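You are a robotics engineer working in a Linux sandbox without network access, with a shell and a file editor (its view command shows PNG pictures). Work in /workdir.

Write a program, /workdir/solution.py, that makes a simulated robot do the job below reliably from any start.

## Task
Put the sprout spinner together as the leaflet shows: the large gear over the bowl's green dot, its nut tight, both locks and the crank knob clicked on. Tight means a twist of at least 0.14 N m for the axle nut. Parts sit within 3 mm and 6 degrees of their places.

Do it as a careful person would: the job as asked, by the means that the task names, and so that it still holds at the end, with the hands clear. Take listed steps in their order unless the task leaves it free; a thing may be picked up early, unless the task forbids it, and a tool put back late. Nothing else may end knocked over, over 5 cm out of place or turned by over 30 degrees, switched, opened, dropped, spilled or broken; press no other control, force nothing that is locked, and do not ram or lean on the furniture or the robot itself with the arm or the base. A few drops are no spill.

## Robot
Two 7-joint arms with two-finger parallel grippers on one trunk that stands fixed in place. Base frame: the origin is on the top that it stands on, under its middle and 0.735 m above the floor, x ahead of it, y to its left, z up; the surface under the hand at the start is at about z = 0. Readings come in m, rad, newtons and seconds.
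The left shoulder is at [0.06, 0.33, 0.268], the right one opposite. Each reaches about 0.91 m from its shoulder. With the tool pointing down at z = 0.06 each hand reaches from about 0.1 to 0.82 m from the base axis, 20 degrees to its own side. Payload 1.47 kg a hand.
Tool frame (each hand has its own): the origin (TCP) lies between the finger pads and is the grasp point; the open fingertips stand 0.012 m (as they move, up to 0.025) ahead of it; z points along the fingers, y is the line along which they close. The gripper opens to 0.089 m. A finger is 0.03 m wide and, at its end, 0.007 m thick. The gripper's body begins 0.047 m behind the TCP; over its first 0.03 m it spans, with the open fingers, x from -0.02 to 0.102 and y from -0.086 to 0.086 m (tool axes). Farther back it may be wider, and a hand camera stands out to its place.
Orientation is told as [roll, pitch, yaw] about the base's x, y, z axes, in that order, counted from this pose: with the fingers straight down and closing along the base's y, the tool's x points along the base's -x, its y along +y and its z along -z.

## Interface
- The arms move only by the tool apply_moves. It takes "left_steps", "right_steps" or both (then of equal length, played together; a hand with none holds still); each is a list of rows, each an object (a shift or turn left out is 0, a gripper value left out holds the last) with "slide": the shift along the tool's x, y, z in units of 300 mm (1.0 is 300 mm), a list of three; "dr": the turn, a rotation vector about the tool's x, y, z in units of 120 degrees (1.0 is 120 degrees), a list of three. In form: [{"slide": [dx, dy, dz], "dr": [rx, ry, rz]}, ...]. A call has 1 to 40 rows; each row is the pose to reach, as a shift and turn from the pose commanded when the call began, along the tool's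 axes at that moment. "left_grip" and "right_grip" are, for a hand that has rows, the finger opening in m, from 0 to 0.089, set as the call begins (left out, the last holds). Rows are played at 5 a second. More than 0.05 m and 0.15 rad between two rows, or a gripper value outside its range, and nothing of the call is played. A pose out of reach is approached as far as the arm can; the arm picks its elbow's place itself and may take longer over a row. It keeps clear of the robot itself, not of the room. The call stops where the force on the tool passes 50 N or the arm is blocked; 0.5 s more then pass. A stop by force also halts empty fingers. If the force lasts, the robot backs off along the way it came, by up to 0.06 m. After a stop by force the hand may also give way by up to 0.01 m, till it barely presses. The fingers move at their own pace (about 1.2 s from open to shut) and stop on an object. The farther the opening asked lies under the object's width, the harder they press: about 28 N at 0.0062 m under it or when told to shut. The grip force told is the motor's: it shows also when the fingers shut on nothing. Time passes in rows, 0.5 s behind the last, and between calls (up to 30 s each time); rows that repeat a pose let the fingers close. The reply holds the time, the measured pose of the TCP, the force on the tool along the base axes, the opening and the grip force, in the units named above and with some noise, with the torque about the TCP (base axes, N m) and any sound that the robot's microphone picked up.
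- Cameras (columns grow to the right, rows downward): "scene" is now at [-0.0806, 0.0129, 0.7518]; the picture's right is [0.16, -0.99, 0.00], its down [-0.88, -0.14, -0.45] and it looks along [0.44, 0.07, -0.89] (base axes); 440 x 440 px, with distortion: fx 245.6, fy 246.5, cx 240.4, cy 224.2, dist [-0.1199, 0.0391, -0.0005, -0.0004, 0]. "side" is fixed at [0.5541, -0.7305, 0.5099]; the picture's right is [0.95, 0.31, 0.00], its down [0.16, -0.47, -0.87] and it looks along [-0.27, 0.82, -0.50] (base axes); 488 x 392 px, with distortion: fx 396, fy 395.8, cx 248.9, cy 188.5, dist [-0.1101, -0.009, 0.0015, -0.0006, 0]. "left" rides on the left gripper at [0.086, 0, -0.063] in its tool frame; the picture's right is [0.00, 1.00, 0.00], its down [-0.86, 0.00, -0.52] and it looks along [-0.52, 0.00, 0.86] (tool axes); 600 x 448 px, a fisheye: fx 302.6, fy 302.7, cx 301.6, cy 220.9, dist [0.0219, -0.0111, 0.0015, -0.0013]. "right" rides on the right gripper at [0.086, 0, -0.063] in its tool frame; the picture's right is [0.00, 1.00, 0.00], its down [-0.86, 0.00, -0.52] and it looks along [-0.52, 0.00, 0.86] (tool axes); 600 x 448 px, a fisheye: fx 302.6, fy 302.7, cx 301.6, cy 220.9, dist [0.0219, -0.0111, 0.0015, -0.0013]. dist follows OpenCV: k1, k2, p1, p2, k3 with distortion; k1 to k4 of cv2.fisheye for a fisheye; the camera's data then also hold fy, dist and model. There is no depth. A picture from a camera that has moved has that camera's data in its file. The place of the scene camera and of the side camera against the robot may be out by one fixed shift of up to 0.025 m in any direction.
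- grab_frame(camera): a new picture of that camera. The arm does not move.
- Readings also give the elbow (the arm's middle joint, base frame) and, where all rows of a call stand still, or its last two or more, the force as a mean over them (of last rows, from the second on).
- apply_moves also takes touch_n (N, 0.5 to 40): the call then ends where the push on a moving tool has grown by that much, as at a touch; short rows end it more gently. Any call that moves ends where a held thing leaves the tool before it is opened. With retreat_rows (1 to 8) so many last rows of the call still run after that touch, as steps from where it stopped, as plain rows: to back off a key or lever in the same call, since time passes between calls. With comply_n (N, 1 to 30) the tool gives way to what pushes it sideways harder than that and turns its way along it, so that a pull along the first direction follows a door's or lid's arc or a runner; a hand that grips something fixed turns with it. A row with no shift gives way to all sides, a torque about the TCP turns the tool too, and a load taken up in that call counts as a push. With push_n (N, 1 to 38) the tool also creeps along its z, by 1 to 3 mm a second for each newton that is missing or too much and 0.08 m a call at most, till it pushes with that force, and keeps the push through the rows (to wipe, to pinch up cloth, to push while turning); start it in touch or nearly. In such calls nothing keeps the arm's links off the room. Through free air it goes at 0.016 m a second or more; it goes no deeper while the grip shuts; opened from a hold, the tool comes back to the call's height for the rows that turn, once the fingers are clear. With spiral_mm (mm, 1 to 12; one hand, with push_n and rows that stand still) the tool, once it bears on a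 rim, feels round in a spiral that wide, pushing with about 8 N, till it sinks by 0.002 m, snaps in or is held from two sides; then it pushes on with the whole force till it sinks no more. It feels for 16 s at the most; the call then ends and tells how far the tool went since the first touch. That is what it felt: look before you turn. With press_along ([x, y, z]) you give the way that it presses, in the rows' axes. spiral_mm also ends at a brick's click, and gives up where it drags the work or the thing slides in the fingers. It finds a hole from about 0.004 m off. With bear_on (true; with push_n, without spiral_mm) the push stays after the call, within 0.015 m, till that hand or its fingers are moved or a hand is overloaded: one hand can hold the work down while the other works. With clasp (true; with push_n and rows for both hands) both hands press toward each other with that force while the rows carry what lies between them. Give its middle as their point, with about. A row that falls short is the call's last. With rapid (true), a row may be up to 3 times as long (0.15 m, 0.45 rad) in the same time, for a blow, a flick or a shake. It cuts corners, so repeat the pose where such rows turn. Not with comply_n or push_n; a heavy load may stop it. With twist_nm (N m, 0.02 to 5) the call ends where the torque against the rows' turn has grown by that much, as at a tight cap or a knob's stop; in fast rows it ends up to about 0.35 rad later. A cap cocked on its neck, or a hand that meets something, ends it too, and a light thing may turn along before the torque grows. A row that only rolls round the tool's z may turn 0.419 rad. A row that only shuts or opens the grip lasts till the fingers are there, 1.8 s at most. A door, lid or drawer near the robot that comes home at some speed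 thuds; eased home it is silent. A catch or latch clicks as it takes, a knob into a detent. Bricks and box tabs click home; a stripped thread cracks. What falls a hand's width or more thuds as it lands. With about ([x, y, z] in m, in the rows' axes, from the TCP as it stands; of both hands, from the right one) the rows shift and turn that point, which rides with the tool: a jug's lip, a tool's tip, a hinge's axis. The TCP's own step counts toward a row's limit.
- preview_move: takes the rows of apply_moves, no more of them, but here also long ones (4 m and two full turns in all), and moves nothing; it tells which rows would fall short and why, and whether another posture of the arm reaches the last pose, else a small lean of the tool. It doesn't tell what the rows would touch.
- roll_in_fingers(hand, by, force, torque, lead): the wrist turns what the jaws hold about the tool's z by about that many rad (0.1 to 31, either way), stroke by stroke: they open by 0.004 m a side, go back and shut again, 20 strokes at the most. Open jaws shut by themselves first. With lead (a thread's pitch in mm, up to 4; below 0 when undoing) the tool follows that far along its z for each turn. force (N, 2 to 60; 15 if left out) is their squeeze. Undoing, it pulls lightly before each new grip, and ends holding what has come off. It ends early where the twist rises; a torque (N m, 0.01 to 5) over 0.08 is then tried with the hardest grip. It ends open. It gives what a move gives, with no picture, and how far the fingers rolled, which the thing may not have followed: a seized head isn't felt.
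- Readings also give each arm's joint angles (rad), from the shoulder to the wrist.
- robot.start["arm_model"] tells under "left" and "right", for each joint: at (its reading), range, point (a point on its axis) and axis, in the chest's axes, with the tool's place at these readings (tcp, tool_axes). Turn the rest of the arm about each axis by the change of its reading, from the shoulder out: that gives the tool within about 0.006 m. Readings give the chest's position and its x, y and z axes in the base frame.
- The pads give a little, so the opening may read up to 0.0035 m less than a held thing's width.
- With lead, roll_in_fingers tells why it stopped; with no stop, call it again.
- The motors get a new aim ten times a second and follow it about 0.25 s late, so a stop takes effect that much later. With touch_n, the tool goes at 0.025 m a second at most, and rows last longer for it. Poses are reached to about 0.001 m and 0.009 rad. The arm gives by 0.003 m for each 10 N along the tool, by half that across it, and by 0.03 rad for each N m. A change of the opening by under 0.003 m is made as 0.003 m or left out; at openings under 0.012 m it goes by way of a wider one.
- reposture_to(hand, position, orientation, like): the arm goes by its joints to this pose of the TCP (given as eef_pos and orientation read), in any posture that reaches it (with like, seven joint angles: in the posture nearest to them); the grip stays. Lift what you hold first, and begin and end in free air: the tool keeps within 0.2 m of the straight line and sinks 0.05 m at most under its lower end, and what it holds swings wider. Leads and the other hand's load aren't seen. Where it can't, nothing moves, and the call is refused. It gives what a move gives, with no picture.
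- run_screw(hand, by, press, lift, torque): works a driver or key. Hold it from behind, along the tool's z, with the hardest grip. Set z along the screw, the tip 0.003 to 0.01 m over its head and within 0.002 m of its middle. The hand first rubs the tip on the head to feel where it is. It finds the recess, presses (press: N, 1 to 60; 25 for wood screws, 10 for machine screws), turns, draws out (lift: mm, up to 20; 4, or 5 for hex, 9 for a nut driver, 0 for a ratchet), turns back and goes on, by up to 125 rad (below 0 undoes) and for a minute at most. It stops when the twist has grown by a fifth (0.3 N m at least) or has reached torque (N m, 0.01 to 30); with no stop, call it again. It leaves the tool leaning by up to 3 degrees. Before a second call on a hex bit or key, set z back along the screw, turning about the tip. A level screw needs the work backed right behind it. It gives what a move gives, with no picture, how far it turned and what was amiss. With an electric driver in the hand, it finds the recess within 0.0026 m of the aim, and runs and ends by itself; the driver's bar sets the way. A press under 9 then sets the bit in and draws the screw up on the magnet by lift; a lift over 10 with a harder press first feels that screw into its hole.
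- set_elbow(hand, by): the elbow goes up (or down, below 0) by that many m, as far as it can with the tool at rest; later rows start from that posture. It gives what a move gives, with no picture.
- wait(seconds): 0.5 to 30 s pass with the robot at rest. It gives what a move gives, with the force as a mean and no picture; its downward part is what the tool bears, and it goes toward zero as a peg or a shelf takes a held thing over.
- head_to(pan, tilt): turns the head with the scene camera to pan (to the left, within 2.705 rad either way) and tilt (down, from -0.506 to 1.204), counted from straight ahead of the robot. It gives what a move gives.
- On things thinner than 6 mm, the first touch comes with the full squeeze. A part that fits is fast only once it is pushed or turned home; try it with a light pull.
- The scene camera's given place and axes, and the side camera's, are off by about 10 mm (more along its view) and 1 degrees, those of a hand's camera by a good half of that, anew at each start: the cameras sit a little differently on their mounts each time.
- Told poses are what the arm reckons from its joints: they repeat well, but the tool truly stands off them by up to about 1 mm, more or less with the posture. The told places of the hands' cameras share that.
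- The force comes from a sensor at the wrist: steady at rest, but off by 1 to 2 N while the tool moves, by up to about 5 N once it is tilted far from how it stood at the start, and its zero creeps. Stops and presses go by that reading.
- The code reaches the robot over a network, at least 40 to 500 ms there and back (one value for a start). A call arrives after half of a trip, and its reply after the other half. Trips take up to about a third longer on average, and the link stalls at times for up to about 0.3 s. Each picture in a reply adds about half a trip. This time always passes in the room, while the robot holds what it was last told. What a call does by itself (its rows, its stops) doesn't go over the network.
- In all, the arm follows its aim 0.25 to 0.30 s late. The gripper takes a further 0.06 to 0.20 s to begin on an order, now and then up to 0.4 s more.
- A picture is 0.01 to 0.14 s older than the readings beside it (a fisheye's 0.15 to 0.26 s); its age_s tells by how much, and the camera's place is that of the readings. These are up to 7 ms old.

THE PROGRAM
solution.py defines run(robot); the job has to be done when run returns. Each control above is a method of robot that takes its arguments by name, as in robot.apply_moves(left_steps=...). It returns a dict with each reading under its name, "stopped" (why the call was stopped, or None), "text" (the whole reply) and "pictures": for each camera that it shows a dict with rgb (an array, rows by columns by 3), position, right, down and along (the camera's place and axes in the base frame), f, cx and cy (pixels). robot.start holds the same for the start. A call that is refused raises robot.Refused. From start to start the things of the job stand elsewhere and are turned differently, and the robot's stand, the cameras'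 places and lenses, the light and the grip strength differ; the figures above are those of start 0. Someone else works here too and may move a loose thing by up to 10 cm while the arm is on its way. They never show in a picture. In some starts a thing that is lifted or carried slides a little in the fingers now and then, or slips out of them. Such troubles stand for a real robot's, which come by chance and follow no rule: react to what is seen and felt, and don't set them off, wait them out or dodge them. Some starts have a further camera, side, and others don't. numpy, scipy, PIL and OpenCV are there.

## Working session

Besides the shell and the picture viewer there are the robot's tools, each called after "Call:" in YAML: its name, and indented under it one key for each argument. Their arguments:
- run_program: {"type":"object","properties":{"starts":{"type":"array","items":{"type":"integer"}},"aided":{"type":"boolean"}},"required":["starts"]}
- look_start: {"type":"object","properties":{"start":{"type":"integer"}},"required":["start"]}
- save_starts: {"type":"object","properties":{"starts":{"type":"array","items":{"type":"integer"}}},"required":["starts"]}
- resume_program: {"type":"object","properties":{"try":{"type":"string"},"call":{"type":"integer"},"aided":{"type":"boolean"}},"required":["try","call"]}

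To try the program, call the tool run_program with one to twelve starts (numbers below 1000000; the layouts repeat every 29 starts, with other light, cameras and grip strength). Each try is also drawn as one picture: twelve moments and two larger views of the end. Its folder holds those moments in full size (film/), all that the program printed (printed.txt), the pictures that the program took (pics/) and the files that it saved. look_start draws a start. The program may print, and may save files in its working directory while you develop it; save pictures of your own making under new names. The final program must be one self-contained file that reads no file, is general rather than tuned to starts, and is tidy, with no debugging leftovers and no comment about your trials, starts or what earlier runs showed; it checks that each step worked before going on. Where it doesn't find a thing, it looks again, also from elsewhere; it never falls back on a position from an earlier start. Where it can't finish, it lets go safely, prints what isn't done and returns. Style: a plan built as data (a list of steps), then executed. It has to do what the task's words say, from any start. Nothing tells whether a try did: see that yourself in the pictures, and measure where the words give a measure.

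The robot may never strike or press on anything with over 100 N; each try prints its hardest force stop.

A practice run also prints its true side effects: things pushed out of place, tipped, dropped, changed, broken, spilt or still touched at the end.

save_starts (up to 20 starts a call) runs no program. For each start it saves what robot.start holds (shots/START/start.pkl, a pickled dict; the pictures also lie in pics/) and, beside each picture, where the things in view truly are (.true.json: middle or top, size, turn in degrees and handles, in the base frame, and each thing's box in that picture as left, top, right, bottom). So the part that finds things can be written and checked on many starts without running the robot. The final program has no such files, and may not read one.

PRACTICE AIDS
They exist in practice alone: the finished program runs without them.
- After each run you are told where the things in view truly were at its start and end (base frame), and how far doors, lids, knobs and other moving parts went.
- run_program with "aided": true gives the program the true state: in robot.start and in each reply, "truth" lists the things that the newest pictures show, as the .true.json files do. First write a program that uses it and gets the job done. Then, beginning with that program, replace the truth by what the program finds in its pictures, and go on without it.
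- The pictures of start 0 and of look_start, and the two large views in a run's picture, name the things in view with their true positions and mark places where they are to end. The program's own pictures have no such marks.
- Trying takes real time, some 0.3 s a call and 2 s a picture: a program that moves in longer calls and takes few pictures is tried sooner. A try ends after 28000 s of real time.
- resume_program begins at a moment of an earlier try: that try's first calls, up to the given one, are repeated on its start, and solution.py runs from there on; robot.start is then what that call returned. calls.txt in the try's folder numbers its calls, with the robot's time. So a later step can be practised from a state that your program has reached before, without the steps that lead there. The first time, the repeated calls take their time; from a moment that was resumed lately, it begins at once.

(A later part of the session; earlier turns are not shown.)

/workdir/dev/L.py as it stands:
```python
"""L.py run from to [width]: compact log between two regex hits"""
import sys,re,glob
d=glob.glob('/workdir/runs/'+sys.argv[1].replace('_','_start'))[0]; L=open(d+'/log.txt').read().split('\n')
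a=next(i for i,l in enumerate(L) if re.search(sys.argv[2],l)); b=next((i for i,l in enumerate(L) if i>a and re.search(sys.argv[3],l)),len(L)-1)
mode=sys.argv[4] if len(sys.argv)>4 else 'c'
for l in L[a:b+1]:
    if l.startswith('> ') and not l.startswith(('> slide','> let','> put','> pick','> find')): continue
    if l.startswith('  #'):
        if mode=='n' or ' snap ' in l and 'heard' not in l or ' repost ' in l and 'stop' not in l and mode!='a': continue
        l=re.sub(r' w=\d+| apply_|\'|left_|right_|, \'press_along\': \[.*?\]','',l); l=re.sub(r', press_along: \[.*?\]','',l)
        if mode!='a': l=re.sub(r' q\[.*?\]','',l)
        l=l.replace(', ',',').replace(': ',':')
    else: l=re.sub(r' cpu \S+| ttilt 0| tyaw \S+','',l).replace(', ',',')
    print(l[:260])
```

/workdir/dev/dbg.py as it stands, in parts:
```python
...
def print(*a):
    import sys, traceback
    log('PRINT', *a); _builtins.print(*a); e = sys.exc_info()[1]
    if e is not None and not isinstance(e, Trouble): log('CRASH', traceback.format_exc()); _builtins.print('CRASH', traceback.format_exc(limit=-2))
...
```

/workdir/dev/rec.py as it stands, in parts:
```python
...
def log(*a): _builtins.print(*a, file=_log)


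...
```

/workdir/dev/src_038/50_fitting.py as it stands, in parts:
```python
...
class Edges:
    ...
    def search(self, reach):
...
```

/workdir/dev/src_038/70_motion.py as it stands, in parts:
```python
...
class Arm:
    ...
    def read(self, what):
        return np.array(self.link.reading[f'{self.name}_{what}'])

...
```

```bash
cd /workdir; cat > dev/t170.py <<'E'
import glob,re
for d in sorted(glob.glob('/workdir/runs/0[23]*')):
    try: L=open(d+'/log.txt').read().split('\n')
    except Exception: continue
    if int(d.split('/')[-1][:3])<26: continue
    kind=''
    for i,l in enumerate(L):
        if l.startswith('> slide_on'): kind=l[11:]
        if 'spiral_mm' in l:
            p=lambda s:[float(x) for x in re.search(r'p\[(.*?)\]',s)[1].split(',')]
            t=lambda s:float(re.search(r't=(\S+)',s)[1])
            try:
                a,b=p(L[i-1]),p(l)
            except Exception: continue
            w=re.search(r'first touch: ?(\[.*?\])',l)
            res=next((x for x in L[i:i+14] if x.startswith('< slide_on')),'')
            print(d.split('/')[-1].replace('start',''),kind,f'dt {t(l)-t(L[i-1]):.0f} d',[round(y-x,1) for x,y in zip(a,b)],w and w[1].replace(' ',''),'SNAP' if 'snap' in l else '',re.sub(r'cpu \S+ ','',res[11:]), re.search(r'F\[.*?\]',L[i-1])[0].replace(' ',''))
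E
python dev/t170.py | sort -k2,2 | cut -c1-170; cat dev/src/70_motion.py | sed -n 1,200p
```

```text
026_25 basket left dt 3 d [-0.5, -0.1, -12.3] [-0.0006,-0.0002,-0.0121]  True short -0.8 off [-0.1, -0.5] F[-3.0,-1.8,5.2]
027_47 basket right dt 4 d [-2.4, -1.5, -13.9] [-0.0025,-0.0015,-0.0138]  True short -1.3 off [-1.7, -0.7] F[-1.2,-0.9,2.8]
027_48 basket left dt 3 d [-0.6, 0.7, -12.4] [-0.0008,0.0008,-0.0123]  True short 0.8 off [0.3, 0.3] F[-1.7,0.4,2.9]
028_118 basket left dt 3 d [-0.7, 0.8, -12.2] [-0.0007,0.0011,-0.0122]  True short -0.1 off [-0.5, 0.8] F[-1.1,1.1,2.8]
031_155 basket right dt 18 d [-3.0, -0.2, -12.6] [-0.0031,0.0,-0.0005]  True short -1.2 off [-2.7, -0.4] F[-1.6,-0.6,2.9]
031_158 basket left dt 9 d [-4.2, 3.1, -12.0] [-0.0038,0.003,-0.0002]  True short -0.9 off [-3.1, 2.4] F[-1.1,1.0,2.7]
032_155 basket right dt 3 d [-0.3, -0.7, -12.6] [-0.0001,-0.0005,-0.0121]  True short -0.4 off [-0.2, -0.3] F[-1.1,-1.1,2.9]
038_182 basket left dt 14 d [-8.8, -1.2, -12.1] [-0.0093,-0.0009,-0.0004]  True short -1.9 off [-8.6, -1.5] F[1.4,-0.2,0.3]
038_196 basket right dt 4 d [-1.0, -1.1, -12.5] [-0.0009,-0.0009,-0.0125]  True short -0.7 off [-0.3, -0.4] F[-2.5,-2.0,3.5]
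026_15 knob right dt 4 d [-0.5, -0.8, -9.6] [-0.0006,-0.0008,-0.0095]  True short 0.8 off [0.6, -0.7] F[1.7,-0.9,1.1]
026_20 knob right dt 3 d [0.0, -0.5, -10.1] [0.0003,-0.0003,-0.0101]  True short -0.4 off [0.3, -0.1] F[-1.0,-0.7,3.7]
026_21 knob right dt 4 d [-0.4, -0.6, -11.3] [-0.0005,-0.0009,-0.0111]  True short -0.1 off [-0.4, -0.6] F[0.1,-1.0,3.5]
026_24 knob right dt 4 d [-0.4, -0.3, -10.5] [-0.0003,-0.0001,-0.0104]  True short -0.9 off [-0.4, -0.3] F[1.1,0.0,3.0]
026_25 knob left dt 4 d [-0.2, 0.5, -11.5] [-0.0001,-0.0002,-0.0105]  True short 1.7 off [-0.0, 1.0] F[-2.3,0.5,1.6]
026_29 knob right dt 7 d [4.1, -2.1, -12.4] [0.0041,-0.0022,-0.0121]  True short 3.3 off [3.8, -2.0] F[1.6,-0.3,1.9]
026_30 knob right dt 3 d [-0.3, 0.2, -12.0] [-0.0005,0.0003,-0.0119] SNAP True short 0.2 off [-0.2, 0.1] F[-1.4,2.0,3.4]
026_32 knob right dt 5 d [-2.6, 1.5, -13.5] [-0.0025,0.0013,-0.0132] SNAP True short -2.2 off [-1.4, 2.1] F[-0.7,-1.0,4.0]
026_41 knob left dt 4 d [0.3, -0.3, -10.5] [0.0003,-0.0005,-0.0101]  True short 0.1 off [0.4, -0.2] F[-2.1,-0.5,3.0]
027_28 knob left dt 4 d [-0.1, 0.2, -11.6] [-0.0002,-0.0001,-0.0116]  True short -0.2 off [0.1, 0.1] F[-0.9,-0.3,3.9]
027_39 knob left dt 6 d [1.2, 3.4, -12.0] [0.0012,0.0039,-0.0119]  True short 1.4 off [1.1, 2.5] F[-1.1,0.3,2.7]
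027_48 knob left dt 8 d [0.8, -4.1, -11.8] [0.0006,-0.004,-0.0119]  True short 0.6 off [1.6, -4.1] F[-1.3,-2.1,1.7]
027_6 knob left dt 7 d [2.4, -0.6, -13.0] [0.0023,-0.0004,-0.013] SNAP True short 1.2 off [2.1, -0.8] F[-1.3,1.3,2.0]
027_70 knob left dt 4 d [-0.2, 1.1, -11.6] [0.0001,0.0008,-0.0109]  True short 1.0 off [0.5, 1.2] F[-0.8,-0.3,2.4]
028_117 knob right dt 5 d [0.8, 2.0, -12.9] [0.0009,0.0017,-0.0126] SNAP True short -0.9 off [-0.1, 2.1] F[-1.1,0.1,3.7]
028_126 knob left dt 6 d [4.3, 2.8, -12.0] [0.0042,0.0027,-0.0118]  True short 1.2 off [4.4, 2.4] F[-1.8,0.0,1.0]
029_128 knob left dt 4 d [0.2, 0.5, -11.6] [0.0006,0.0004,-0.0112] SNAP True short -0.7 off [0.4, 0.3] F[-0.1,0.6,3.1]
029_131 knob right dt 3 d [0.3, -0.2, -9.9] [0.0003,-0.0003,-0.0097]  True short 1.1 off [1.3, -0.6] F[0.7,0.7,3.4]
029_135 knob left dt 7 d [1.5, -3.7, -11.8] [0.0016,-0.0037,-0.0119]  True short -0.4 off [2.0, -2.9] F[-0.4,0.1,3.6]
029_136 knob right dt 4 d [-0.6, 0.0, -10.6] [-0.0007,0.0001,-0.0105]  True short -0.6 off [-0.7, 0.5] F[-1.7,-0.2,3.0]
029_137 knob left dt 6 d [3.6, 2.2, -12.6] [0.0033,0.0023,-0.0128] SNAP True short -1.1 off [3.8, 1.8] F[-2.4,0.4,5.8]
031_152 knob right dt 3 d [0.6, 0.4, -10.3] [0.0004,0.0003,-0.0103]  True short 0.0 off [1.1, 1.1] F[-1.1,-1.2,2.3]
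031_158 knob right dt 18 d [-2.8, -5.5, -10.6] [-0.0025,-0.0052,-0.0005]  True short -0.9 off [-2.3, -5.6] F[-0.1,1.3,3.7]
032_149 knob right dt 8 d [2.7, -2.3, -12.5] [0.0023,-0.002,-0.0125]  True short 1.3 off [2.0, -2.0] F[0.0,-0.2,2.1]
032_153 knob right dt 5 d [-1.0, -2.2, -11.6] [-0.0008,-0.0023,-0.0118]  True short 1.1 off [-0.4, -1.4] F[-1.6,-1.6,3.8]
032_154 knob right dt 5 d [-2.9, 1.1, -13.2] [-0.0027,0.001,-0.013] SNAP True short -2.0 off [-2.1, 0.6] F[-1.5,-3.2,8.4]
032_155 knob left dt 4 d [-0.1, 1.1, -11.1] [-0.0001,0.001,-0.011]  True short -0.9 off [-0.2, 0.1] F[2.0,2.4,3.3]
033_150 knob right dt 5 d [-1.5, 0.6, -11.9] [-0.0014,0.0007,-0.0118]  True short -0.5 off [-0.2, 0.5] F[-0.8,1.5,5.2]
038_178 knob right dt 4 d [0.6, 1.3, -12.0] [0.0005,0.0011,-0.0115] SNAP True short -0.8 off [0.3, 1.9] F[2.0,-0.6,3.1]
038_179 knob right dt 19 d [-7.0, 1.7, -11.6] [-0.0066,0.0012,-0.0008]  True short -2.2 off [-7.9, 0.2] F[1.2,-1.4,3.6]
038_182 knob right dt 4 d [-0.5, 1.2, -10.6] [-0.0009,0.0009,-0.0102]  True short -1.0 off [-0.4, 1.0] F[1.1,1.5,2.2]
038_183 knob right dt 4 d [0.6, 0.3, -11.0] [0.0003,0.0008,-0.0107]  True short -0.5 off [1.8, 0.5] F[-0.7,-2.1,4.1]
038_191 knob right dt 3 d [0.0, 0.7, -11.6] [0.0,0.0005,-0.0115] SNAP True short -1.9 off [0.2, 0.4] F[-4.0,-4.0,7.8]
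028_125 large gear left dt 8 d [-3.0, -0.9, -13.5] [-0.0032,-0.001,-0.0134]  True short -0.4 off [-3.2, -0.6] F[-2.0,-0.9,3.5]
029_139 large gear right dt 19 d [-2.2, 2.7, -15.4] [-0.0021,0.0034,-0.0016]  True short -1.8 off [-1.6, 2.9] F[1.1,-0.2,1.8]
037_130 large gear left dt 6 d [1.9, 1.8, -14.4] [0.0016,0.002,-0.0143]  True short -0.5 off [2.1, 0.9] F[0.5,1.3,3.3]
037_130 large gear left dt 9 d [-2.5, 4.1, -14.4] [-0.0024,0.004,-0.0143]  True short -0.6 off [-2.0, 3.2] F[1.3,0.1,3.1]
038_197 large gear right dt 9 d [-3.2, 3.7, -12.1] [-0.0032,0.0036,-0.0122]  True short 4.0 off [-3.8, 4.2] F[-0.3,-0.6,5.2]
026_24 lid right dt 4 d [1.4, -0.8, -15.0] [0.0012,-0.0008,-0.0145]  True short 2.0 off [1.8, -0.6] F[0.0,-1.9,2.7]
026_24 lid right dt 6 d [-1.6, -2.5, -8.5] [-0.0018,-0.0022,-0.0084]  False short 9.7 off [-1.9, -0.8] F[0.5,-1.0,2.4]
026_30 lid right dt 19 d [3.0, -1.6, -13.5] [0.0027,-0.0015,-0.0012]  True short 0.3 off [3.1, 0.0] F[2.6,-0.9,1.9]
027_26 lid right dt 4 d [0.4, -1.1, -15.4] [0.0005,-0.001,-0.0154]  True short -0.2 off [1.7, -0.6] F[0.8,-2.7,2.5]
027_38 lid right dt 3 d [0.9, -0.6, -14.8] [0.0005,-0.0005,-0.0137]  True short 0.7 off [1.9, 0.4] F[1.9,-1.5,1.8]
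027_54 lid left dt 3 d [1.2, 0.0, -15.5] [0.001,0.0001,-0.0153]  True short 1.7 off [1.8, -0.0] F[2.2,1.6,1.9]
028_116 lid left dt 4 d [0.9, 0.7, -15.1] [0.0009,0.0006,-0.0149]  True short 0.6 off [1.5, 0.2] F[2.8,2.1,2.0]
028_118 lid left dt 3 d [1.1, 0.5, -16.0] [0.0013,0.0002,-0.0157]  True short 1.8 off [1.8, 0.6] F[1.8,1.1,2.1]
029_129 lid right dt 3 d [0.5, -0.9, -13.0] [0.0005,-0.0011,-0.0114]  True short 0.3 off [1.3, 0.3] F[1.6,0.1,0.9]
029_130 lid right dt 8 d [2.4, -0.5, -15.3] [0.0019,-0.0004,0.0]  True short 2.2 off [3.0, 1.2] F[1.7,0.5,1.7]
029_137 lid right dt 19 d [3.3, -5.3, -15.0] [0.0035,-0.0055,-0.0007]  True short 0.2 off [4.6, -3.5] F[2.0,-2.1,1.6]
029_138 lid right dt 19 d [0.4, -5.2, -12.9] [0.0,-0.0048,-0.0005]  True short 0.7 off [-1.7, -1.5] F[2.8,-1.4,0.5]
031_156 lid right dt 16 d [5.0, -12.4, -13.1] [0.005,-0.0126,-0.0011]  True short 1.1 off [6.4, -11.4] F[3.0,-0.5,2.1]
032_150 lid left dt 3 d [0.7, 0.4, -14.0] [0.0004,0.0005,-0.013]  True short 0.1 off [0.8, -0.9] F[2.5,-1.7,0.7]
032_157 lid left dt 3 d [0.6, -0.5, -14.5] [0.0008,-0.0003,-0.0138]  True short 0.7 off [1.7, -0.5] F[2.4,-2.3,1.2]
038_179 lid right dt 3 d [2.1, -0.2, -15.9] [0.0014,-0.0003,-0.0153]  True short 0.8 off [2.4, -0.1] F[2.7,-0.6,1.7]
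038_182 lid right dt 9 d [2.6, -1.2, -14.3] [0.0021,-0.0013,-0.0014]  True short 1.3 off [4.3, -2.9] F[1.7,-1.6,1.7]
038_188 lid right dt 3 d [0.4, -1.5, -14.2] [0.0002,-0.0016,-0.0133]  True short 0.6 off [1.4, 0.4] F[1.9,-1.9,1.8]
038_191 lid right dt 19 d [-1.5, -3.6, -14.8] [-0.0019,-0.0034,-0.0006]  True short 0.8 off [-2.1, -1.6] F[2.9,2.1,1.9]
026_15 lock left dt 4 d [0.1, 0.9, -9.0] [0.0001,0.0009,-0.0092]  True short -0.9 off [0.1, -0.6] F[-0.8,2.1,3.4]
026_21 lock left dt 3 d [-0.2, -0.7, -10.5] [-0.0004,-0.0004,-0.0105] SNAP True short -2.3 off [-0.2, -0.1] F[-1.6,1.8,5.0]
026_21 lock right dt 5 d [-0.8, -1.3, -9.7] [-0.0007,-0.0014,-0.0096]  True short -0.4 off [0.2, -0.7] F[-1.3,-1.2,2.6]
026_24 lock right dt 4 d [0.5, -1.6, -11.2] [0.0006,-0.0013,-0.0112] SNAP True short -2.4 off [1.2, -0.7] F[-0.6,-2.0,5.6]
026_25 lock left dt 3 d [-0.4, -1.0, -9.7] [-0.0004,-0.001,-0.0094]  True short -1.0 off [0.3, -0.1] F[-1.7,-1.0,2.7]
026_29 lock left dt 4 d [-1.0, 0.6, -11.0] [-0.0014,0.0007,-0.011] SNAP True short -1.8 off [-0.8, 0.7] F[-0.9,0.5,2.9]
026_30 lock right dt 4 d [0.5, -0.8, -10.2] [0.0006,-0.0008,-0.01]  True short -0.7 off [0.7, -0.3] F[-1.0,-0.9,2.7]
026_32 lock right dt 3 d [-0.7, -0.3, -9.3] [-0.0009,-0.0004,-0.0095]  True short -0.3 off [0.5, -0.1] F[-1.5,0.6,2.8]
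026_32 lock right dt 3 d [0.0, 1.3, -9.8] [0.0,0.0011,-0.0095]  True short -0.0 off [-0.1, 1.4] F[-0.7,-0.7,3.0]
026_33 lock right dt 3 d [-1.1, -0.2, -9.3] [-0.0013,-0.0003,-0.0093]  True short -0.1 off [0.1, -0.3] F[-1.7,-0.3,2.6]
026_33 lock right dt 3 d [-1.4, -0.6, -10.3] [-0.001,-0.0005,-0.0105]  True short -0.7 off [-0.1, 0.5] F[-1.0,-1.5,2.6]
026_36 lock right dt 3 d [-0.2, -0.1, -9.1] [-0.0001,-0.0003,-0.0091]  True short 0.0 off [0.1, -0.0] F[0.2,-1.7,4.0]
026_41 lock left dt 5 d [-1.9, -0.1, -8.9] [-0.002,0.0,-0.0089]  True short -1.0 off [-1.9, 0.4] F[-3.6,-0.8,3.7]
027_39 lock right dt 3 d [0.4, 1.0, -10.3] [0.0001,0.0008,-0.0102] SNAP True short -1.8 off [0.5, 1.0] F[0.9,2.0,2.9]
027_47 lock right dt 3 d [-0.4, -0.1, -9.1] [-0.0001,-0.0001,-0.0091]  True short -0.6 off [0.6, -0.0] F[-1.2,-1.6,5.8]
027_48 lock left dt 3 d [0.0, 0.0, -9.6] [0.0,0.0001,-0.0095]  True short 2.0 off [0.3, -1.0] F[-1.0,-4.9,1.5]
027_48 lock left dt 4 d [0.8, -0.8, -9.1] [0.0006,-0.0003,-0.0089]  True short 0.3 off [1.0, -0.5] F[-0.8,-0.9,2.9]
027_51 lock left dt 6 d [2.5, 2.9, -13.6] [0.0023,0.0031,-0.0135] SNAP True short 2.5 off [2.3, 2.4] F[-0.6,0.3,4.2]
027_70 lock left dt 4 d [-1.8, -1.3, -10.7] [-0.0019,-0.0011,-0.0106]  True short -0.9 off [-0.4, -1.3] F[-2.7,0.7,5.0]
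027_70 lock left dt 6 d [-1.5, -1.5, -7.1] [-0.0017,-0.0013,-0.007]  True short 2.7 off [-1.8, -1.3] F[-1.0,-0.7,3.8]
028_116 lock left dt 3 d [-0.2, 0.6, -10.2] [-0.0003,0.0005,-0.0103] SNAP True short -1.2 off [-0.5, 0.2] F[-1.3,1.0,3.5]
028_116 lock right dt 4 d [0.0, 1.0, -9.6] [-0.0001,0.0009,-0.0097]  True short -0.7 off [0.6, 1.5] F[-1.5,0.8,5.4]
028_117 lock right dt 3 d [-0.7, -0.3, -9.6] [-0.0009,-0.0004,-0.0094]  True short -1.4 off [-0.1, 0.4] F[-1.7,-0.4,2.7]
028_118 lock left dt 3 d [0.4, 0.8, -9.3] [0.0005,0.0006,-0.0092]  True short 0.4 off [1.0, 0.2] F[-0.8,1.2,5.5]
028_118 lock right dt 4 d [-0.8, -0.5, -9.5] [-0.0008,-0.0006,-0.0096]  True short -0.9 off [-0.4, 0.1] F[-1.7,-1.5,3.4]
028_119 lock right dt 4 d [0.9, -0.4, -9.7] [0.001,-0.0002,-0.0096]  True short -0.1 off [1.0, 0.4] F[2.4,0.1,3.5]
028_120 lock right dt 3 d [-0.2, -0.1, -9.0] [-0.0004,-0.0003,-0.0091]  True short -0.7 off [0.5, -0.1] F[-2.3,-0.5,5.3]
028_121 lock right dt 4 d [0.3, -0.8, -9.7] [0.0003,-0.0008,-0.0095]  True short -0.9 off [1.1, 0.3] F[1.7,-1.7,2.4]
028_122 lock left dt 3 d [-0.2, 0.4, -10.8] [-0.0004,0.0005,-0.0108] SNAP True short -2.2 off [0.8, 0.8] F[-0.7,0.5,2.4]
028_122 lock right dt 3 d [-1.1, -0.1, -11.2] [-0.0013,-0.0001,-0.0109] SNAP True short -1.4 off [-1.1, 0.4] F[-0.9,-0.3,4.1]
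028_123 lock right dt 15 d [-3.6, -8.7, -9.3] [-0.0035,-0.0089,0.0]  True short -1.0 off [-4.9, -9.6] F[-0.9,-3.0,5.2]
028_124 lock right dt 3 d [-0.5, 1.1, -10.1] [-0.0005,0.0011,-0.0098]  True short -0.5 off [0.5, 1.1] F[-1.2,0.7,3.0]
028_126 lock left dt 4 d [-1.1, 1.3, -9.7] [-0.001,0.0015,-0.0096]  True short -0.5 off [0.4, 0.8] F[-1.0,1.2,5.1]
028_127 lock left dt 3 d [1.2, -0.8, -10.9] [0.0009,-0.0004,-0.0103] SNAP True short -1.0 off [1.2, -0.9] F[-0.4,-1.1,3.7]
029_129 lock right dt 3 d [1.3, -0.3, -10.4] [0.0012,0.0,-0.0104]  True short -1.2 off [1.9, 0.1] F[1.0,0.0,4.1]
029_130 lock right dt 3 d [-0.3, 0.4, -9.2] [-0.0005,0.0006,-0.009]  True short -1.3 off [0.2, 0.8] F[0.0,2.5,2.2]
029_130 lock right dt 3 d [0.0, 0.2, -10.1] [0.0,0.0005,-0.0102] SNAP True short -1.9 off [0.9, 0.1] F[-1.3,1.2,5.6]
029_131 lock right dt 3 d [0.1, -0.4, -9.2] [-0.0001,-0.0003,-0.0093]  True short -0.6 off [0.4, -0.1] F[-0.5,-1.5,2.6]
029_132 lock right dt 3 d [-0.4, 0.7, -9.5] [-0.0002,0.0003,-0.0093]  True short -0.8 off [-0.1, 1.2] F[-0.1,0.6,3.7]
029_134 lock right dt 3 d [-0.7, -0.7, -9.1] [-0.0006,-0.0009,-0.0091]  True short -0.6 off [0.3, 0.6] F[-2.1,-2.0,6.1]
029_135 lock left dt 4 d [-0.3, -1.2, -10.2] [-0.0004,-0.0013,-0.0103]  True short 1.7 off [-0.5, -2.0] F[-1.6,-2.7,3.7]
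029_135 lock left dt 4 d [-0.8, -1.4, -9.9] [-0.0013,-0.0012,-0.0095]  True short -0.8 off [-0.2, -0.9] F[-0.7,-0.9,2.8]
029_136 lock left dt 4 d [-1.1, -0.1, -10.0] [-0.0013,-0.0001,-0.0102]  True short -1.3 off [-0.1, -0.7] F[-1.4,1.9,3.9]
029_139 lock right dt 3 d [0.1, -0.3, -9.0] [-0.0001,-0.0002,-0.0091]  True short -1.1 off [0.8, 0.1] F[0.9,-2.1,4.3]
031_149 lock right dt 5 d [-0.6, -0.8, -9.8] [-0.0005,-0.0005,-0.0097]  True short -0.9 off [0.3, 0.2] F[-2.3,-2.6,4.6]
031_149 lock right dt 5 d [-1.5, -0.8, -10.1] [-0.0014,-0.0008,-0.0099]  True short -1.9 off [-0.2, -0.3] F[-3.4,-0.7,5.6]
031_152 lock left dt 4 d [0.0, 1.3, -10.1] [0.0,0.0014,-0.0103]  True short -0.3 off [0.8, 0.6] F[1.2,1.1,3.5]
031_153 lock left dt 3 d [-0.8, 0.0, -10.9] [-0.0006,-0.0001,-0.0109] SNAP True short -1.8 off [-0.8, -0.7] F[-1.1,0.8,4.7]
031_153 lock right dt 5 d [-1.0, -1.0, -9.8] [-0.0007,-0.001,-0.0099]  True short -1.1 off [-0.2, -0.8] F[-2.2,0.5,4.3]
031_155 lock left dt 4 d [-0.8, 1.2, -11.4] [-0.0009,0.0011,-0.0112] SNAP True short -2.3 off [0.0, 0.6] F[-1.2,2.3,5.4]
031_156 lock left dt 3 d [0.0, -0.2, -9.2] [-0.0004,-0.0003,-0.0091]  True short -0.4 off [0.1, -0.4] F[-0.4,0.9,4.1]
031_157 lock left dt 5 d [0.5, -1.1, -10.8] [0.0007,-0.0012,-0.0103] SNAP True short -2.3 off [0.1, -1.7] F[1.3,-2.8,3.1]
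031_158 lock left dt 3 d [-0.4, -0.2, -9.2] [-0.0001,-0.0001,-0.0091]  True short -0.2 off [0.1, -0.7] F[-2.7,0.4,5.3]
031_158 lock right dt 5 d [-2.4, 0.0, -10.3] [-0.0019,0.0001,-0.0104] SNAP True short -1.4 off [-1.3, -0.2] F[-1.2,2.2,2.7]
031_161 lock right dt 3 d [0.2, -0.2, -9.0] [0.0001,-0.0001,-0.0092]  True short -0.9 off [0.4, 0.4] F[0.1,-1.3,2.3]
031_161 lock right dt 6 d [-0.8, 4.0, -12.3] [-0.001,0.0038,-0.0122] SNAP True short 0.7 off [-0.6, 3.0] F[-0.6,-0.7,3.5]
032_149 lock right dt 4 d [-1.3, 0.4, -9.7] [-0.0013,0.0005,-0.0098]  True short -0.8 off [-0.2, 0.6] F[-2.1,-0.1,2.7]
032_150 lock right dt 4 d [0.5, 0.1, -8.8] [0.0004,0.0,-0.009]  True short -1.7 off [1.4, 0.0] F[-1.1,-1.0,4.8]
032_153 lock left dt 14 d [-7.5, 8.3, -9.6] [-0.0075,0.0083,-0.0004]  True short -1.0 off [-6.9, 7.6] F[-1.4,-0.2,3.8]
032_154 lock right dt 3 d [-1.0, -0.8, -11.3] [-0.0011,-0.0008,-0.0112] SNAP True short -2.3 off [-0.5, -0.8] F[-1.1,1.4,3.1]
032_155 lock left dt 4 d [-0.2, 1.0, -10.8] [-0.0003,0.0012,-0.011] SNAP True short -2.7 off [0.1, 0.5] F[-1.1,2.2,5.5]
032_157 lock left dt 18 d [7.2, 6.7, -9.6] [0.0075,0.0069,-0.0005]  True short -0.8 off [7.9, 6.2] F[-0.1,-1.1,3.6]
038_177 lock left dt 3 d [-0.3, 0.2, -9.2] [-0.0002,0.0003,-0.0093]  True short -0.9 off [-0.1, -0.2] F[-0.9,1.4,4.2]
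038_178 lock left dt 5 d [-2.1, 0.8, -9.2] [-0.0019,0.0007,-0.0093]  True short -0.8 off [-1.3, 0.4] F[-1.3,1.8,3.6]
038_178 lock right dt 4 d [-0.6, -0.2, -10.2] [-0.0008,-0.0003,-0.0102]  True short -1.0 off [0.3, -0.1] F[-1.6,-0.6,2.7]
038_179 lock right dt 5 d [-0.1, -1.3, -9.4] [0.0,-0.0012,-0.0094]  True short -0.3 off [0.5, 0.0] F[-1.3,-0.8,2.8]
038_179 lock right dt 5 d [-0.3, -1.0, -10.4] [-0.0003,-0.001,-0.0105] SNAP True short -1.9 off [0.7, -0.6] F[-1.5,-1.9,3.7]
038_183 lock left dt 4 d [-0.1, 1.2, -11.4] [0.0,0.0012,-0.0114] SNAP True short -1.9 off [-0.1, 0.7] F[-0.8,0.7,2.6]
038_188 lock right dt 3 d [-0.4, 0.5, -9.8] [-0.0005,0.0004,-0.0097]  True short -0.8 off [-0.1, 0.7] F[-1.0,-0.8,2.8]
038_191 lock right dt 16 d [-8.2, -6.8, -9.6] [-0.008,-0.007,0.0]  True short -0.7 off [-7.8, -6.0] F[1.2,0.6,4.9]
038_197 lock right dt 3 d [-1.0, -0.6, -9.4] [-0.0008,-0.0009,-0.0094]  True short -2.2 off [-0.6, -0.5] F[-0.9,-0.6,3.0]
038_197 lock right dt 4 d [-1.1, -0.4, -11.5] [-0.0009,-0.0004,-0.0114] SNAP True short -2.1 off [-0.9, -0.7] F[-3.3,1.7,6.3]
028_124 nut right dt 7 d [-3.9, -3.2, -2.5] [-0.0038,-0.0034,-0.0026]  True short 0.2 off [-3.7, -2.6] F[-2.9,0.8,4.4]
026_36 small gear left dt 15 d [-4.9, 0.7, -24.9] [-0.0049,0.0006,-0.0254]  True short -0.6 off [-3.6, -2.6] F[-0.7,1.0,9.3]
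026_36 small gear left dt 17 d [-9.0, -2.3, -4.5] [-0.0093,-0.0024,-0.0046]  False short 14.4 off [-10.1, -2.5] F[-2.5,0.3,3.1]
031_149 small gear left dt 10 d [-3.4, 1.5, -5.1] [-0.0033,0.0019,-0.0036]  True short 0.3 off [-3.0, 0.5] F[-1.0,-0.4,3.7]
# ---------------------------------------------------------------- moving the arms

ROW_STEP, ROW_SWING = 0.04, 0.11
GOOD_CLEARANCE, LEAST_CLEARANCE = 0.025, 0.01
SEARCH_LINES = (0.33, 0.2, 0.42)


def apart(a, b):
    """The least distance between two sets of balls."""
    between = length(a[..., :, None, :3] - b[..., None, :, :3]) - a[..., :, None, 3] - b[..., None, :, 3]
    return between.min((-1, -2))


def tightness(clearance, least, good):
    """A cost from 0 at a good clearance to 1 at the least that will do, and infinite below that."""
    return np.where(clearance < least, np.inf, ramp(clearance, good, least))


def screened(options, *tests):
    """The sum of the costs that the tests give, each test seeing only the options that are still possible."""
    cost = np.zeros(len(options))
    for test in tests:
        possible = np.isfinite(cost)
        if possible.any():
            cost[possible] += test(options[possible])
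    return cost


def joint_path(stops):
    return np.concatenate([np.linspace(a, b, math.ceil(abs(b - a).max() / 0.04), endpoint=False)
                           for a, b in zip(stops, stops[1:])] + [stops[-1:]])


class Link:
    """The robot's controls, its latest readings, and how many parts it has heard click on and not pop off again."""

    def __init__(self, robot):
        self.robot, self.reading, self.clicks = robot, robot.start, 0

    def call(self, control, **arguments):
        try:
            reply = getattr(self.robot, control)(**arguments)
        except self.robot.Refused as refusal:
            raise Blocked(f'{control} was refused: {refusal}') from refusal
        if control != 'grab_frame':
            self.reading = reply
        sounds = ' '.join(re.findall(r'heard:(.*)', reply['text']))
        self.clicks = max(self.clicks + bool(re.search('snap|click', sounds)) - ('pop' in sounds), 0)
        return reply


class Arm:
    """One arm with its gripper and camera.

    `load` is the thing it holds, by which `band`; `hold` is that thing's pose in the tool, and `grip` the tool pose
    on it that was planned. The fingers are `engaged` from their last approach to a part till they have drawn back.
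    `dead_ends` are postures that the arm did not get to.
    """

    def __init__(self, name, link):
        start = link.reading
        self.name, self.link = name, link
        self.chain = Chain(start['arm_model'][name], start['chest position'], start['chest axes'])
        self.base = self.chain.shoulder * [1, 1, 0]
        self.camera = Camera()
        self.lens = inverse(self.tool) @ told_frame(start['pictures'][name])
        self.load = self.band = self.hold = self.grip = None
        self.engaged, self.force_at_rest, self.dead_ends = False, 0.0, []

    def read(self, what):
        return np.array(self.link.reading[f'{self.name}_{what}'])

    @property
    def q(self):
        return self.read('joint angles')

    @property
    def gap(self):
        return float(np.clip(self.read('finger_gap'), 0, WIDEST))

    @property
    def tool(self):
        turned = Rotation.from_euler('xyz', self.read('orientation')).as_matrix()
        return pose(turned @ FINGERS_DOWN, self.read('eef_pos') + self.camera.offset)

    def hand(self):
        """Balls that fill the hand and what it holds, in the tool frame."""
        held = [moved_balls(self.hold, self.load.kind.skin[::3])] if self.load else []
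        return np.concatenate([hand_balls(self.gap)] + held)

    def bulk(self, q):
        """A few balls that fill the whole arm and what it holds."""
        held = [[*carry(self.hold, self.load.kind.middle), self.load.kind.extent]] if self.load else []
        hand = moved_balls(self.chain.forward(q), np.array([*HAND_BULK, *held]))
        return np.concatenate([*self.chain.balls(q), hand], -2)

    def command(self, control, **arguments):
        reply = self.link.call(control, **arguments)
        if self.load:
            thing, thing.pose = self.load, self.tool @ self.hold
            if self.gap < self.band.shut - 5 * MM:
                self.load, thing.pose, thing.fallen = None, shift(-thing.bottom * Z) @ thing.pose, True
                raise Trouble(f'the {thing.kind.name} slipped out of the fingers')
        return reply

    def play(self, poses, grip=None, **options):
        """Takes the tool through the poses, a row for each."""
        if grip is not None:
            options[f'{self.name}_grip'] = float(grip)
        ways = [untwist(inverse(self.tool) @ T).round(6) for T in poses]
        rows = [{'slide': (way[:3] / 0.3).tolist(), 'dr': (way[3:] / (120 * DEG)).tolist()} for way in ways]
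        return self.command('apply_moves', **{f'{self.name}_steps': rows}, **options)

    def go(self, target, step=ROW_STEP, swing=ROW_SWING, rest=1, **options):
        """Moves the tool in a straight line. The elbow drifts meanwhile, so this is for short ways."""
        return self.play(line(self.tool, target, step, swing) + [target] * rest, **options)

    def settle(self, target):
        """Takes up what the tool is still off a pose, and notes the force reading in free air."""
        for _ in range(2):
            if self.miss(target) > 0.6 * MM:
                self.go(target)
        self.force_at_rest = self.read('contact_force')[2]

    def feel_to(self, target, step, force):
        """Moves straight to a pose in rows of a given length, and tells whether a touch ended the move."""
        poses = line(self.tool, target, step, 0.02) + [target]
        return any(self.play(poses[i:i + 40], touch_n=force)['stopped'] for i in range(0, len(poses), 40))

    def press(self, force, poses=None, lean=np.zeros(3), **options):
        """Pushes downward with a force, on the spot or while going through some poses."""
        return self.play(poses or [self.tool] * 6, push_n=float(np.clip(force + self.force_at_rest, 1, 38)),
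                         press_along=(unit(lean - Z) @ self.tool[:3, :3]).tolist(), **options)

    def reposture(self, q, target):
        """Has the robot take the arm to a posture in one go, and tells whether it agreed to."""
        position = place_of(target) - self.camera.offset
        try:
            reply = self.command('reposture_to', hand=self.name, position=position.tolist(),
                                 orientation=euler_angles(target[:3, :3] @ FINGERS_DOWN), like=q.tolist())
        except Blocked:
            return False
        if reply['stopped'] or self.miss(target) > 8 * MM:
            raise Blocked(f'the {self.name} arm was stopped on its way: {reply["stopped"]}')
        if abs(self.q - q)[3:].max() > 0.8:
            raise Blocked(f'the {self.name} arm took another posture than it was asked to')
        return True

    def swing_to(self, q, target, halvings=4):
        """Moves the joints evenly to a posture, in shorter legs where the tool would stray far or the robot refuses."""
        tcp, leg = place_of(self.chain.forward(np.linspace(self.q, q, 9))), abs(q - self.q).max()
        bulge, sag = length(tcp - np.linspace(tcp[0], tcp[-1], 9)).max(), min(tcp[[0, -1], 2]) - tcp[:, 2].min()
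        direct = bulge < 0.12 and sag < 0.03 and leg < math.pi
        if direct and self.reposture(q, target):
            return
        if direct and leg < 1 or not halvings:
            raise Blocked(f'the robot finds no way for the {self.name} arm')
        halfway = (self.q + q) / 2
        self.swing_to(halfway, self.chain.forward(halfway), halvings - 1)
        self.swing_to(q, target, halvings - 1)

    def follow(self, stops, target=None):
        for q in stops[1:-1]:
            if min(abs(q - self.q).max(), abs(q - stops[-1]).max()) > 0.03:
                self.dead_ends.append(q)
                self.swing_to(q, self.chain.forward(q))
                self.dead_ends.pop()
        self.swing_to(stops[-1], self.chain.forward(stops[-1]) if target is None else target)

    def miss(self, target):
        """How far the tool stands off a pose, a turn counting by what it does 0.05 m away."""
        way = untwist(inverse(self.tool) @ target)
        return length(way[:3]) + 0.05 * length(way[3:])

    def set_fingers(self, gap):
        return self.play([self.tool], grip=gap)

    def facing(self, target, distance, azimuth, pitch):
        """The tool poses that put the target in the middle of the hand camera's picture."""
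        R = turn(Z, azimuth) @ turn(Y, pitch) @ FINGERS_DOWN
        return pose(R, target - R @ carry(self.lens, distance * Z)).reshape(-1, 4, 4)

    def raised(self, q, height):
        tool = self.chain.forward(q)
        above = q if tool[2, 3] >= height else self.chain.posture(shift(Z * (height - tool[2, 3])) @ tool)
        return above if above is not None and abs(above - q).max() < 1.5 else None

    def resting(self, azimuth, radius, height, like):
        """A posture with the fingers down and the last joint as in `like`."""
        q = self.chain.posture(pose(turn(Z, math.pi) @ FINGERS_DOWN, self.base + radius * X + height * Z))
        return np.r_[q[0] + azimuth * self.chain.axis[0, 2], q[1:6], like[6]]

    def routes(self, goal):
        """Lists of postures that lead to the goal, the plainest first."""
        start, middle = self.q, (self.q + goal) / 2
        ends = [angle_about(Z, X, place_of(self.chain.forward(q)) - self.base) for q in (start, goal)]
        detours = [[]] + [[self.resting(np.mean(ends), *via, middle)] for via in ((0.42, 0.3), (0.32, 0.36))]
        detours += [[self.resting(azimuth, *via, q) for azimuth, q in zip(ends, (start, goal))]
                    for via in ((0.42, 0.3), (0.55, 0.33), (0.3, 0.3))]
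        for detour in detours:
```

```bash
cd /workdir; python dev/L.py 038_174 "STEP 9" "STEP 10" c | cut -c1-240 | head -40; python dev/L.py 038_188 "STEP 10" "STEP 11" c | cut -c1-240 | head -50
```

```text
=== STEP 9 small gear onto the shaft call 208 t=469
< best_nearby q 0.60 small gear mid[303.0,229.9,9.5] tilt 0.0 yaw 21.3 ERR[-1.0,-0.1,-0.5]
< best_nearby q 0.62 small gear mid[303.4,230.1,9.5] tilt 0.0 yaw 20.7 ERR[-0.6,0.1,-0.5]
< locate small gear mid[303.4,230.1,9.5] tilt 0.0 yaw 20.7 ERR[-0.6,0.1,-0.5]
< next_move right a15 u3 d2.5 t15 SEAT
> pick_up small gear right
  #216 t=492.8 {steps:1,grip:0.0308} p[310.1,241.9,81.1] F[-0.7,0.5,-0.8] M[-0.1,-0.1,0.03] gap 30.4
  #219 t=501.5 {steps:12,touch_n:6} p[312.9,235.7,46.4] F[-0.8,0.0,-0.6] M[-0.01,-0.1,0.02] gap 30.4
  #220 t=504.3 {steps:8,touch_n:6} p[310.3,233.5,34.7] F[-0.5,0.0,-0.6] M[-0.01,-0.06,0.01] gap 30.4
  #221 t=505.7 {steps:2} p[310.7,234.7,34.6] F[-0.5,0.0,-0.6] M[-0.01,-0.05,0.01] gap 30.4
  #222 t=507.1 {steps:2} p[311.1,233.8,34.8] F[-1.0,0.3,-0.7] M[-0.04,-0.12,0.03] gap 30.4
  #223 t=508.8 {steps:1,grip:0.0} p[310.1,233.6,34.6] F[-0.8,0.2,-0.9] M[-0.04,-0.08,0.03] gap 0.0
< take_hold TROUBLE the fingers did not shut on the small gear as they should
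< pick_up TROUBLE the fingers did not shut on the small gear as they should
PRINT small gear onto the shaft: the fingers did not shut on the small gear as they should
> let_go right
  #224 t=510.5 {steps:1,grip:0.012} p[310.0,233.5,34.5] F[-0.8,0.2,-0.8] M[-0.04,-0.11,0.03] gap 12.1
  #225 t=514.6 {steps:15,touch_n:12} p[324.2,242.1,97.8] F[-0.8,0.0,-1.0] M[-0.02,-0.11,0.03] gap 12.1
  #226 t=517.0 {steps:1,grip:0.0888} p[324.2,242.1,97.5] F[-0.9,0.0,-1.1] M[-0.02,-0.1,0.02] gap 88.5
< best_nearby q 0.58 small gear mid[366.7,192.7,9.5] tilt 0.0 yaw 21.3 ERR[-0.3,-0.3,-0.5]
< best_nearby q 0.59 small gear mid[366.7,192.7,9.5] tilt 0.0 yaw 21.0 ERR[-0.3,-0.3,-0.5]
< locate small gear mid[366.7,192.7,9.5] tilt 0.0 yaw 21.0 ERR[-0.3,-0.3,-0.5]
< next_move right a-0 u-5 d4.0 t0 SEAT
> pick_up small gear right
  #234 t=536.9 {steps:1,grip:0.0308} p[423.3,-120.3,360.0] F[0.0,0.0,-0.8] M[-0.01,0.0,-0.01] gap 30.4
  #241 t=554.9 {steps:12,touch_n:6} p[372.1,191.6,46.6] F[0.0,-0.3,-0.6] M[0.04,0.0,0.01] gap 30.4
  #242 t=557.3 {steps:7,touch_n:6} p[371.7,191.4,34.5] F[-0.3,0.1,-0.3] M[-0.01,-0.04,-0.01] gap 30.4
  #243 t=559.0 {steps:1,grip:0.0} p[371.7,191.4,34.6] F[-0.4,0.1,-0.1] M[0.01,-0.05,-0.02] gap 18.7
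  #244 t=560.6 {steps:3,touch_n:12} p[371.4,191.5,42.2] F[-0.2,0.2,-0.4] M[-0.02,-0.05,-0.01] gap 18.7
  #245 t=563.9 {steps:10,touch_n:12} p[372.7,191.9,84.9] F[0.3,0.0,-0.3] M[-0.01,0.05,-0.01] gap 18.7
< pick_up q 0.58 seen 1.00 small gear mid[368.4,193.3,59.8] tilt 0.4 yaw 21.0 ERR[1.4,0.3,49.8]
< check_hold q 0.28 seen 0.52 far 0.36 change [0.6,-0.4,-1.2,0.0,0.0,0.5] small gear mid[291.4,73.8,141.0] tilt 0.1 yaw -159.7 ERR[0.4,0.8,-1.0]
< check_spinner True q 0.68 seen 0.73 lid mid[293.5,73.1,99.6] tilt 0.1 yaw -104.4 ERR[0.5,0.1,-0.4]
> slide_on small gear right
  #250 t=573.8 {steps:2} p[289.1,73.4,166.3] F[-0.1,0.5,-0.2] M[-0.08,0.0,-0.01] gap 18.7
  #251 t=575.9 {steps:5,touch_n:6} p[288.0,74.1,150.2] F[0.2,0.1,-0.1] M[0.0,0.02,0.0] gap 18.7
  #252 t=577.4 {steps:2} p[288.3,74.3,149.3] F[-0.3,0.4,-0.1] M[-0.05,-0.05,0.0] gap 18.7
  #253 t=578.8 {steps:2} p[289.4,73.2,150.2] F[-0.1,0.2,-0.3] M[-0.03,-0.02,-0.01] gap 18.7
  #254 t=582.4 {steps:27,touch_n:3} p[288.9,74.7,142.2] F[0.0,0.5,0.8] M[-0.02,-0.05,-0.02] gap 18.7 stopped in row 12 (right hand):the force on the tool changed by as much as was asked; the commanded pose now lies on the rows line,as far a
  #255 t=584.7 {steps:6,push_n:3.7} p[289.0,74.8,142.1] F[0.3,0.6,3.1] M[-0.02,-0.07,-0.01] gap 18.7
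=== STEP 10 large gear onto the axle call 283 t=504
< best_nearby q 0.23 large gear mid[132.8,-575.4,11.3] tilt 9.4 yaw 72.4 ERR[0.2,-0.3,-1.3] ttilt 9
< best_nearby q 0.55 large gear mid[132.9,-575.2,11.3] tilt 8.4 yaw 72.3 ERR[0.4,-0.1,-1.3] ttilt 9
< locate large gear mid[132.9,-575.2,11.3] tilt 8.4 yaw 72.3 ERR[0.4,-0.1,-1.3] ttilt 9
< next_move right a23 u-8 d2.0 t15 SEAT
> pick_up large gear right
  #288 t=521.7 {steps:1,grip:0.0111} p[125.0,-593.6,99.9] F[0.0,0.4,0.4] M[-0.08,0.03,-0.03] gap 11.2
  #291 t=527.6 {steps:12,touch_n:6} p[140.2,-553.0,55.0] F[-0.3,0.2,0.2] M[-0.04,-0.03,-0.01] gap 11.2
  #292 t=529.7 {steps:7,touch_n:6} p[137.4,-551.9,44.6] F[0.2,0.2,0.3] M[-0.04,0.03,0.0] gap 11.2
  #293 t=530.7 {steps:2} p[137.3,-551.7,44.6] F[0.1,0.0,0.2] M[-0.01,0.01,-0.02] gap 11.2
  #294 t=531.8 {steps:2} p[137.1,-551.8,43.5] F[-0.1,-0.3,0.2] M[0.03,-0.01,-0.03] gap 11.2
  #295 t=533.1 {steps:9,touch_n:2} p[137.4,-551.9,43.3] F[0.0,-0.1,0.2] M[-0.01,-0.01,-0.02] gap 11.2 stopped in row 4 (right hand):the force on the tool changed by as much as was asked; the commanded pose now lies on the rows line,as far a
  #296 t=534.3 {steps:1,grip:0.0} p[137.3,-551.8,43.2] F[-0.3,-0.3,0.3] M[-0.02,-0.02,-0.04] gap 6.8
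  #297 t=535.6 {steps:3,touch_n:12} p[137.0,-551.6,50.7] F[0.2,0.2,-0.2] M[-0.04,0.04,-0.02] gap 6.8
  #298 t=538.2 {steps:10,touch_n:12} p[137.6,-551.5,93.2] F[-0.1,0.5,-0.2] M[-0.08,0.01,-0.01] gap 6.8
< pick_up q 0.64 seen 0.93 large gear mid[133.7,-575.5,61.2] tilt 8.5 yaw 72.2 ERR[1.2,-0.5,48.6] ttilt 9
  #300 t=541.3 repost {hand:right} p[183.9,-526.8,177.3] F[0.1,-0.2,0.4] M[0.0,0.01,-0.01] gap 0.0 heard:thud stopped (right hand):the held thing left the tool; the commanded pose is now the measured one
< travel TROUBLE the large gear slipped out of the fingers
< carry_to TROUBLE the large gear slipped out of the fingers
PRINT large gear onto the axle: the large gear slipped out of the fingers
> let_go right
  #301 t=542.6 {steps:1,grip:0.012} p[183.6,-527.0,177.0] F[0.2,0.0,0.2] M[-0.01,0.03,0.0] gap 12.0
  #302 t=546.0 {steps:14,touch_n:12} p[193.4,-524.5,241.7] F[-0.3,-0.1,-0.3] M[0.0,-0.02,-0.02] gap 12.0
  #303 t=548.1 {steps:1,grip:0.0888} p[193.3,-524.5,241.6] F[-0.5,-0.1,-0.1] M[-0.01,-0.05,-0.01] gap 88.8
< best_nearby q 0.29 large gear mid[176.7,-558.9,17.0] tilt 0.0 yaw 93.8 ERR[0.7,-0.9,-0.5]
< best_nearby q 0.61 large gear mid[176.5,-558.5,17.0] tilt 0.0 yaw 93.8 ERR[0.5,-0.5,-0.5]
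< locate large gear mid[176.5,-558.5,17.0] tilt 0.0 yaw 93.8 ERR[0.5,-0.5,-0.5]
< next_move right a-15 u3 d1.0 t15 SEAT
> pick_up large gear right
  #308 t=560.1 {steps:1,grip:0.0111} p[158.2,-574.6,97.4] F[-0.1,0.5,0.5] M[-0.08,0.01,-0.02] gap 11.6
  #311 t=565.9 {steps:12,touch_n:6} p[180.4,-532.4,60.2] F[-0.1,0.2,0.5] M[-0.03,-0.02,-0.01] gap 11.6
  #312 t=568.1 {steps:8,touch_n:6} p[177.4,-532.0,48.3] F[-0.1,0.6,0.6] M[-0.1,-0.01,0.0] gap 11.6
  #313 t=569.1 {steps:2} p[178.0,-533.3,48.4] F[-0.3,0.4,0.4] M[-0.06,-0.05,0.0] gap 11.6
  #314 t=570.2 {steps:2} p[177.3,-531.8,48.3] F[-0.5,0.2,0.6] M[-0.03,-0.08,-0.01] gap 11.6
  #315 t=572.6 {steps:10,touch_n:2} p[178.5,-532.6,45.8] F[-0.4,0.6,0.7] M[-0.09,-0.06,0.01] gap 11.6 stopped in row 9 (right hand):the force on the tool changed by as much as was asked; the commanded pose now lies on the rows line,as far a
  #316 t=573.9 {steps:1,grip:0.0} p[178.5,-532.5,45.8] F[-0.2,0.4,0.5] M[-0.06,-0.04,0.0] gap 6.8
  #317 t=575.1 {steps:3,touch_n:12} p[178.0,-532.3,53.5] F[-0.5,0.5,0.0] M[-0.07,-0.08,-0.01] gap 6.8
  #318 t=577.7 {steps:10,touch_n:12} p[178.7,-531.9,96.2] F[-0.3,0.4,-0.4] M[-0.05,-0.03,0.0] gap 6.8
< pick_up q 0.64 seen 1.00 large gear mid[176.7,-557.8,67.2] tilt 0.4 yaw 93.8 ERR[0.7,0.2,49.7]
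< check_hold q 0.15 seen 0.87 far 0.20 change [0.0,0.2,-2.5,1.4,0.0,1.2] large gear mid[235.1,-191.9,139.4] tilt 1.5 yaw 89.4 ERR[0.2,0.1,-3.1] ttilt 1
< check_spinner True q 0.76 seen 0.35 lid mid[281.0,-200.1,100.0] tilt 0.0 yaw -98.8 ERR[-1.0,-0.1,0.0]
> slide_on large gear right
  #323 t=583.9 {steps:2} p[239.0,-167.5,170.7] F[-0.1,0.1,-0.5] M[-0.01,-0.01,-0.02] gap 6.8
  #324 t=585.3 {steps:4,touch_n:6} p[238.0,-167.3,157.9] F[0.0,0.5,-0.1] M[-0.08,0.01,0.0] gap 6.8
  #325 t=586.4 {steps:2} p[238.0,-167.2,157.8] F[-0.1,0.2,0.1] M[-0.02,-0.01,-0.01] gap 6.8
  #326 t=587.4 {steps:2} p[237.9,-167.3,157.6] F[-0.2,0.0,0.1] M[-0.01,-0.03,-0.01] gap 6.8
  #327 t=594.4 {steps:32,touch_n:3} p[238.8,-167.1,127.1] F[-0.2,0.1,-0.1] M[0.0,-0.06,-0.01] gap 6.8
  #328 t=596.2 {steps:6,push_n:4.1} p[239.2,-166.9,125.8] F[-0.3,0.7,3.0] M[0.02,-0.01,-0.01] gap 6.8
< slide_on True short -2.9 off [0.8,0.5]
  #329 t=598.1 {steps:6,push_n:8.1} p[239.3,-166.5,125.8] F[-1.0,-2.3,8.1] M[-0.05,0.01,-0.01] gap 6.8
```

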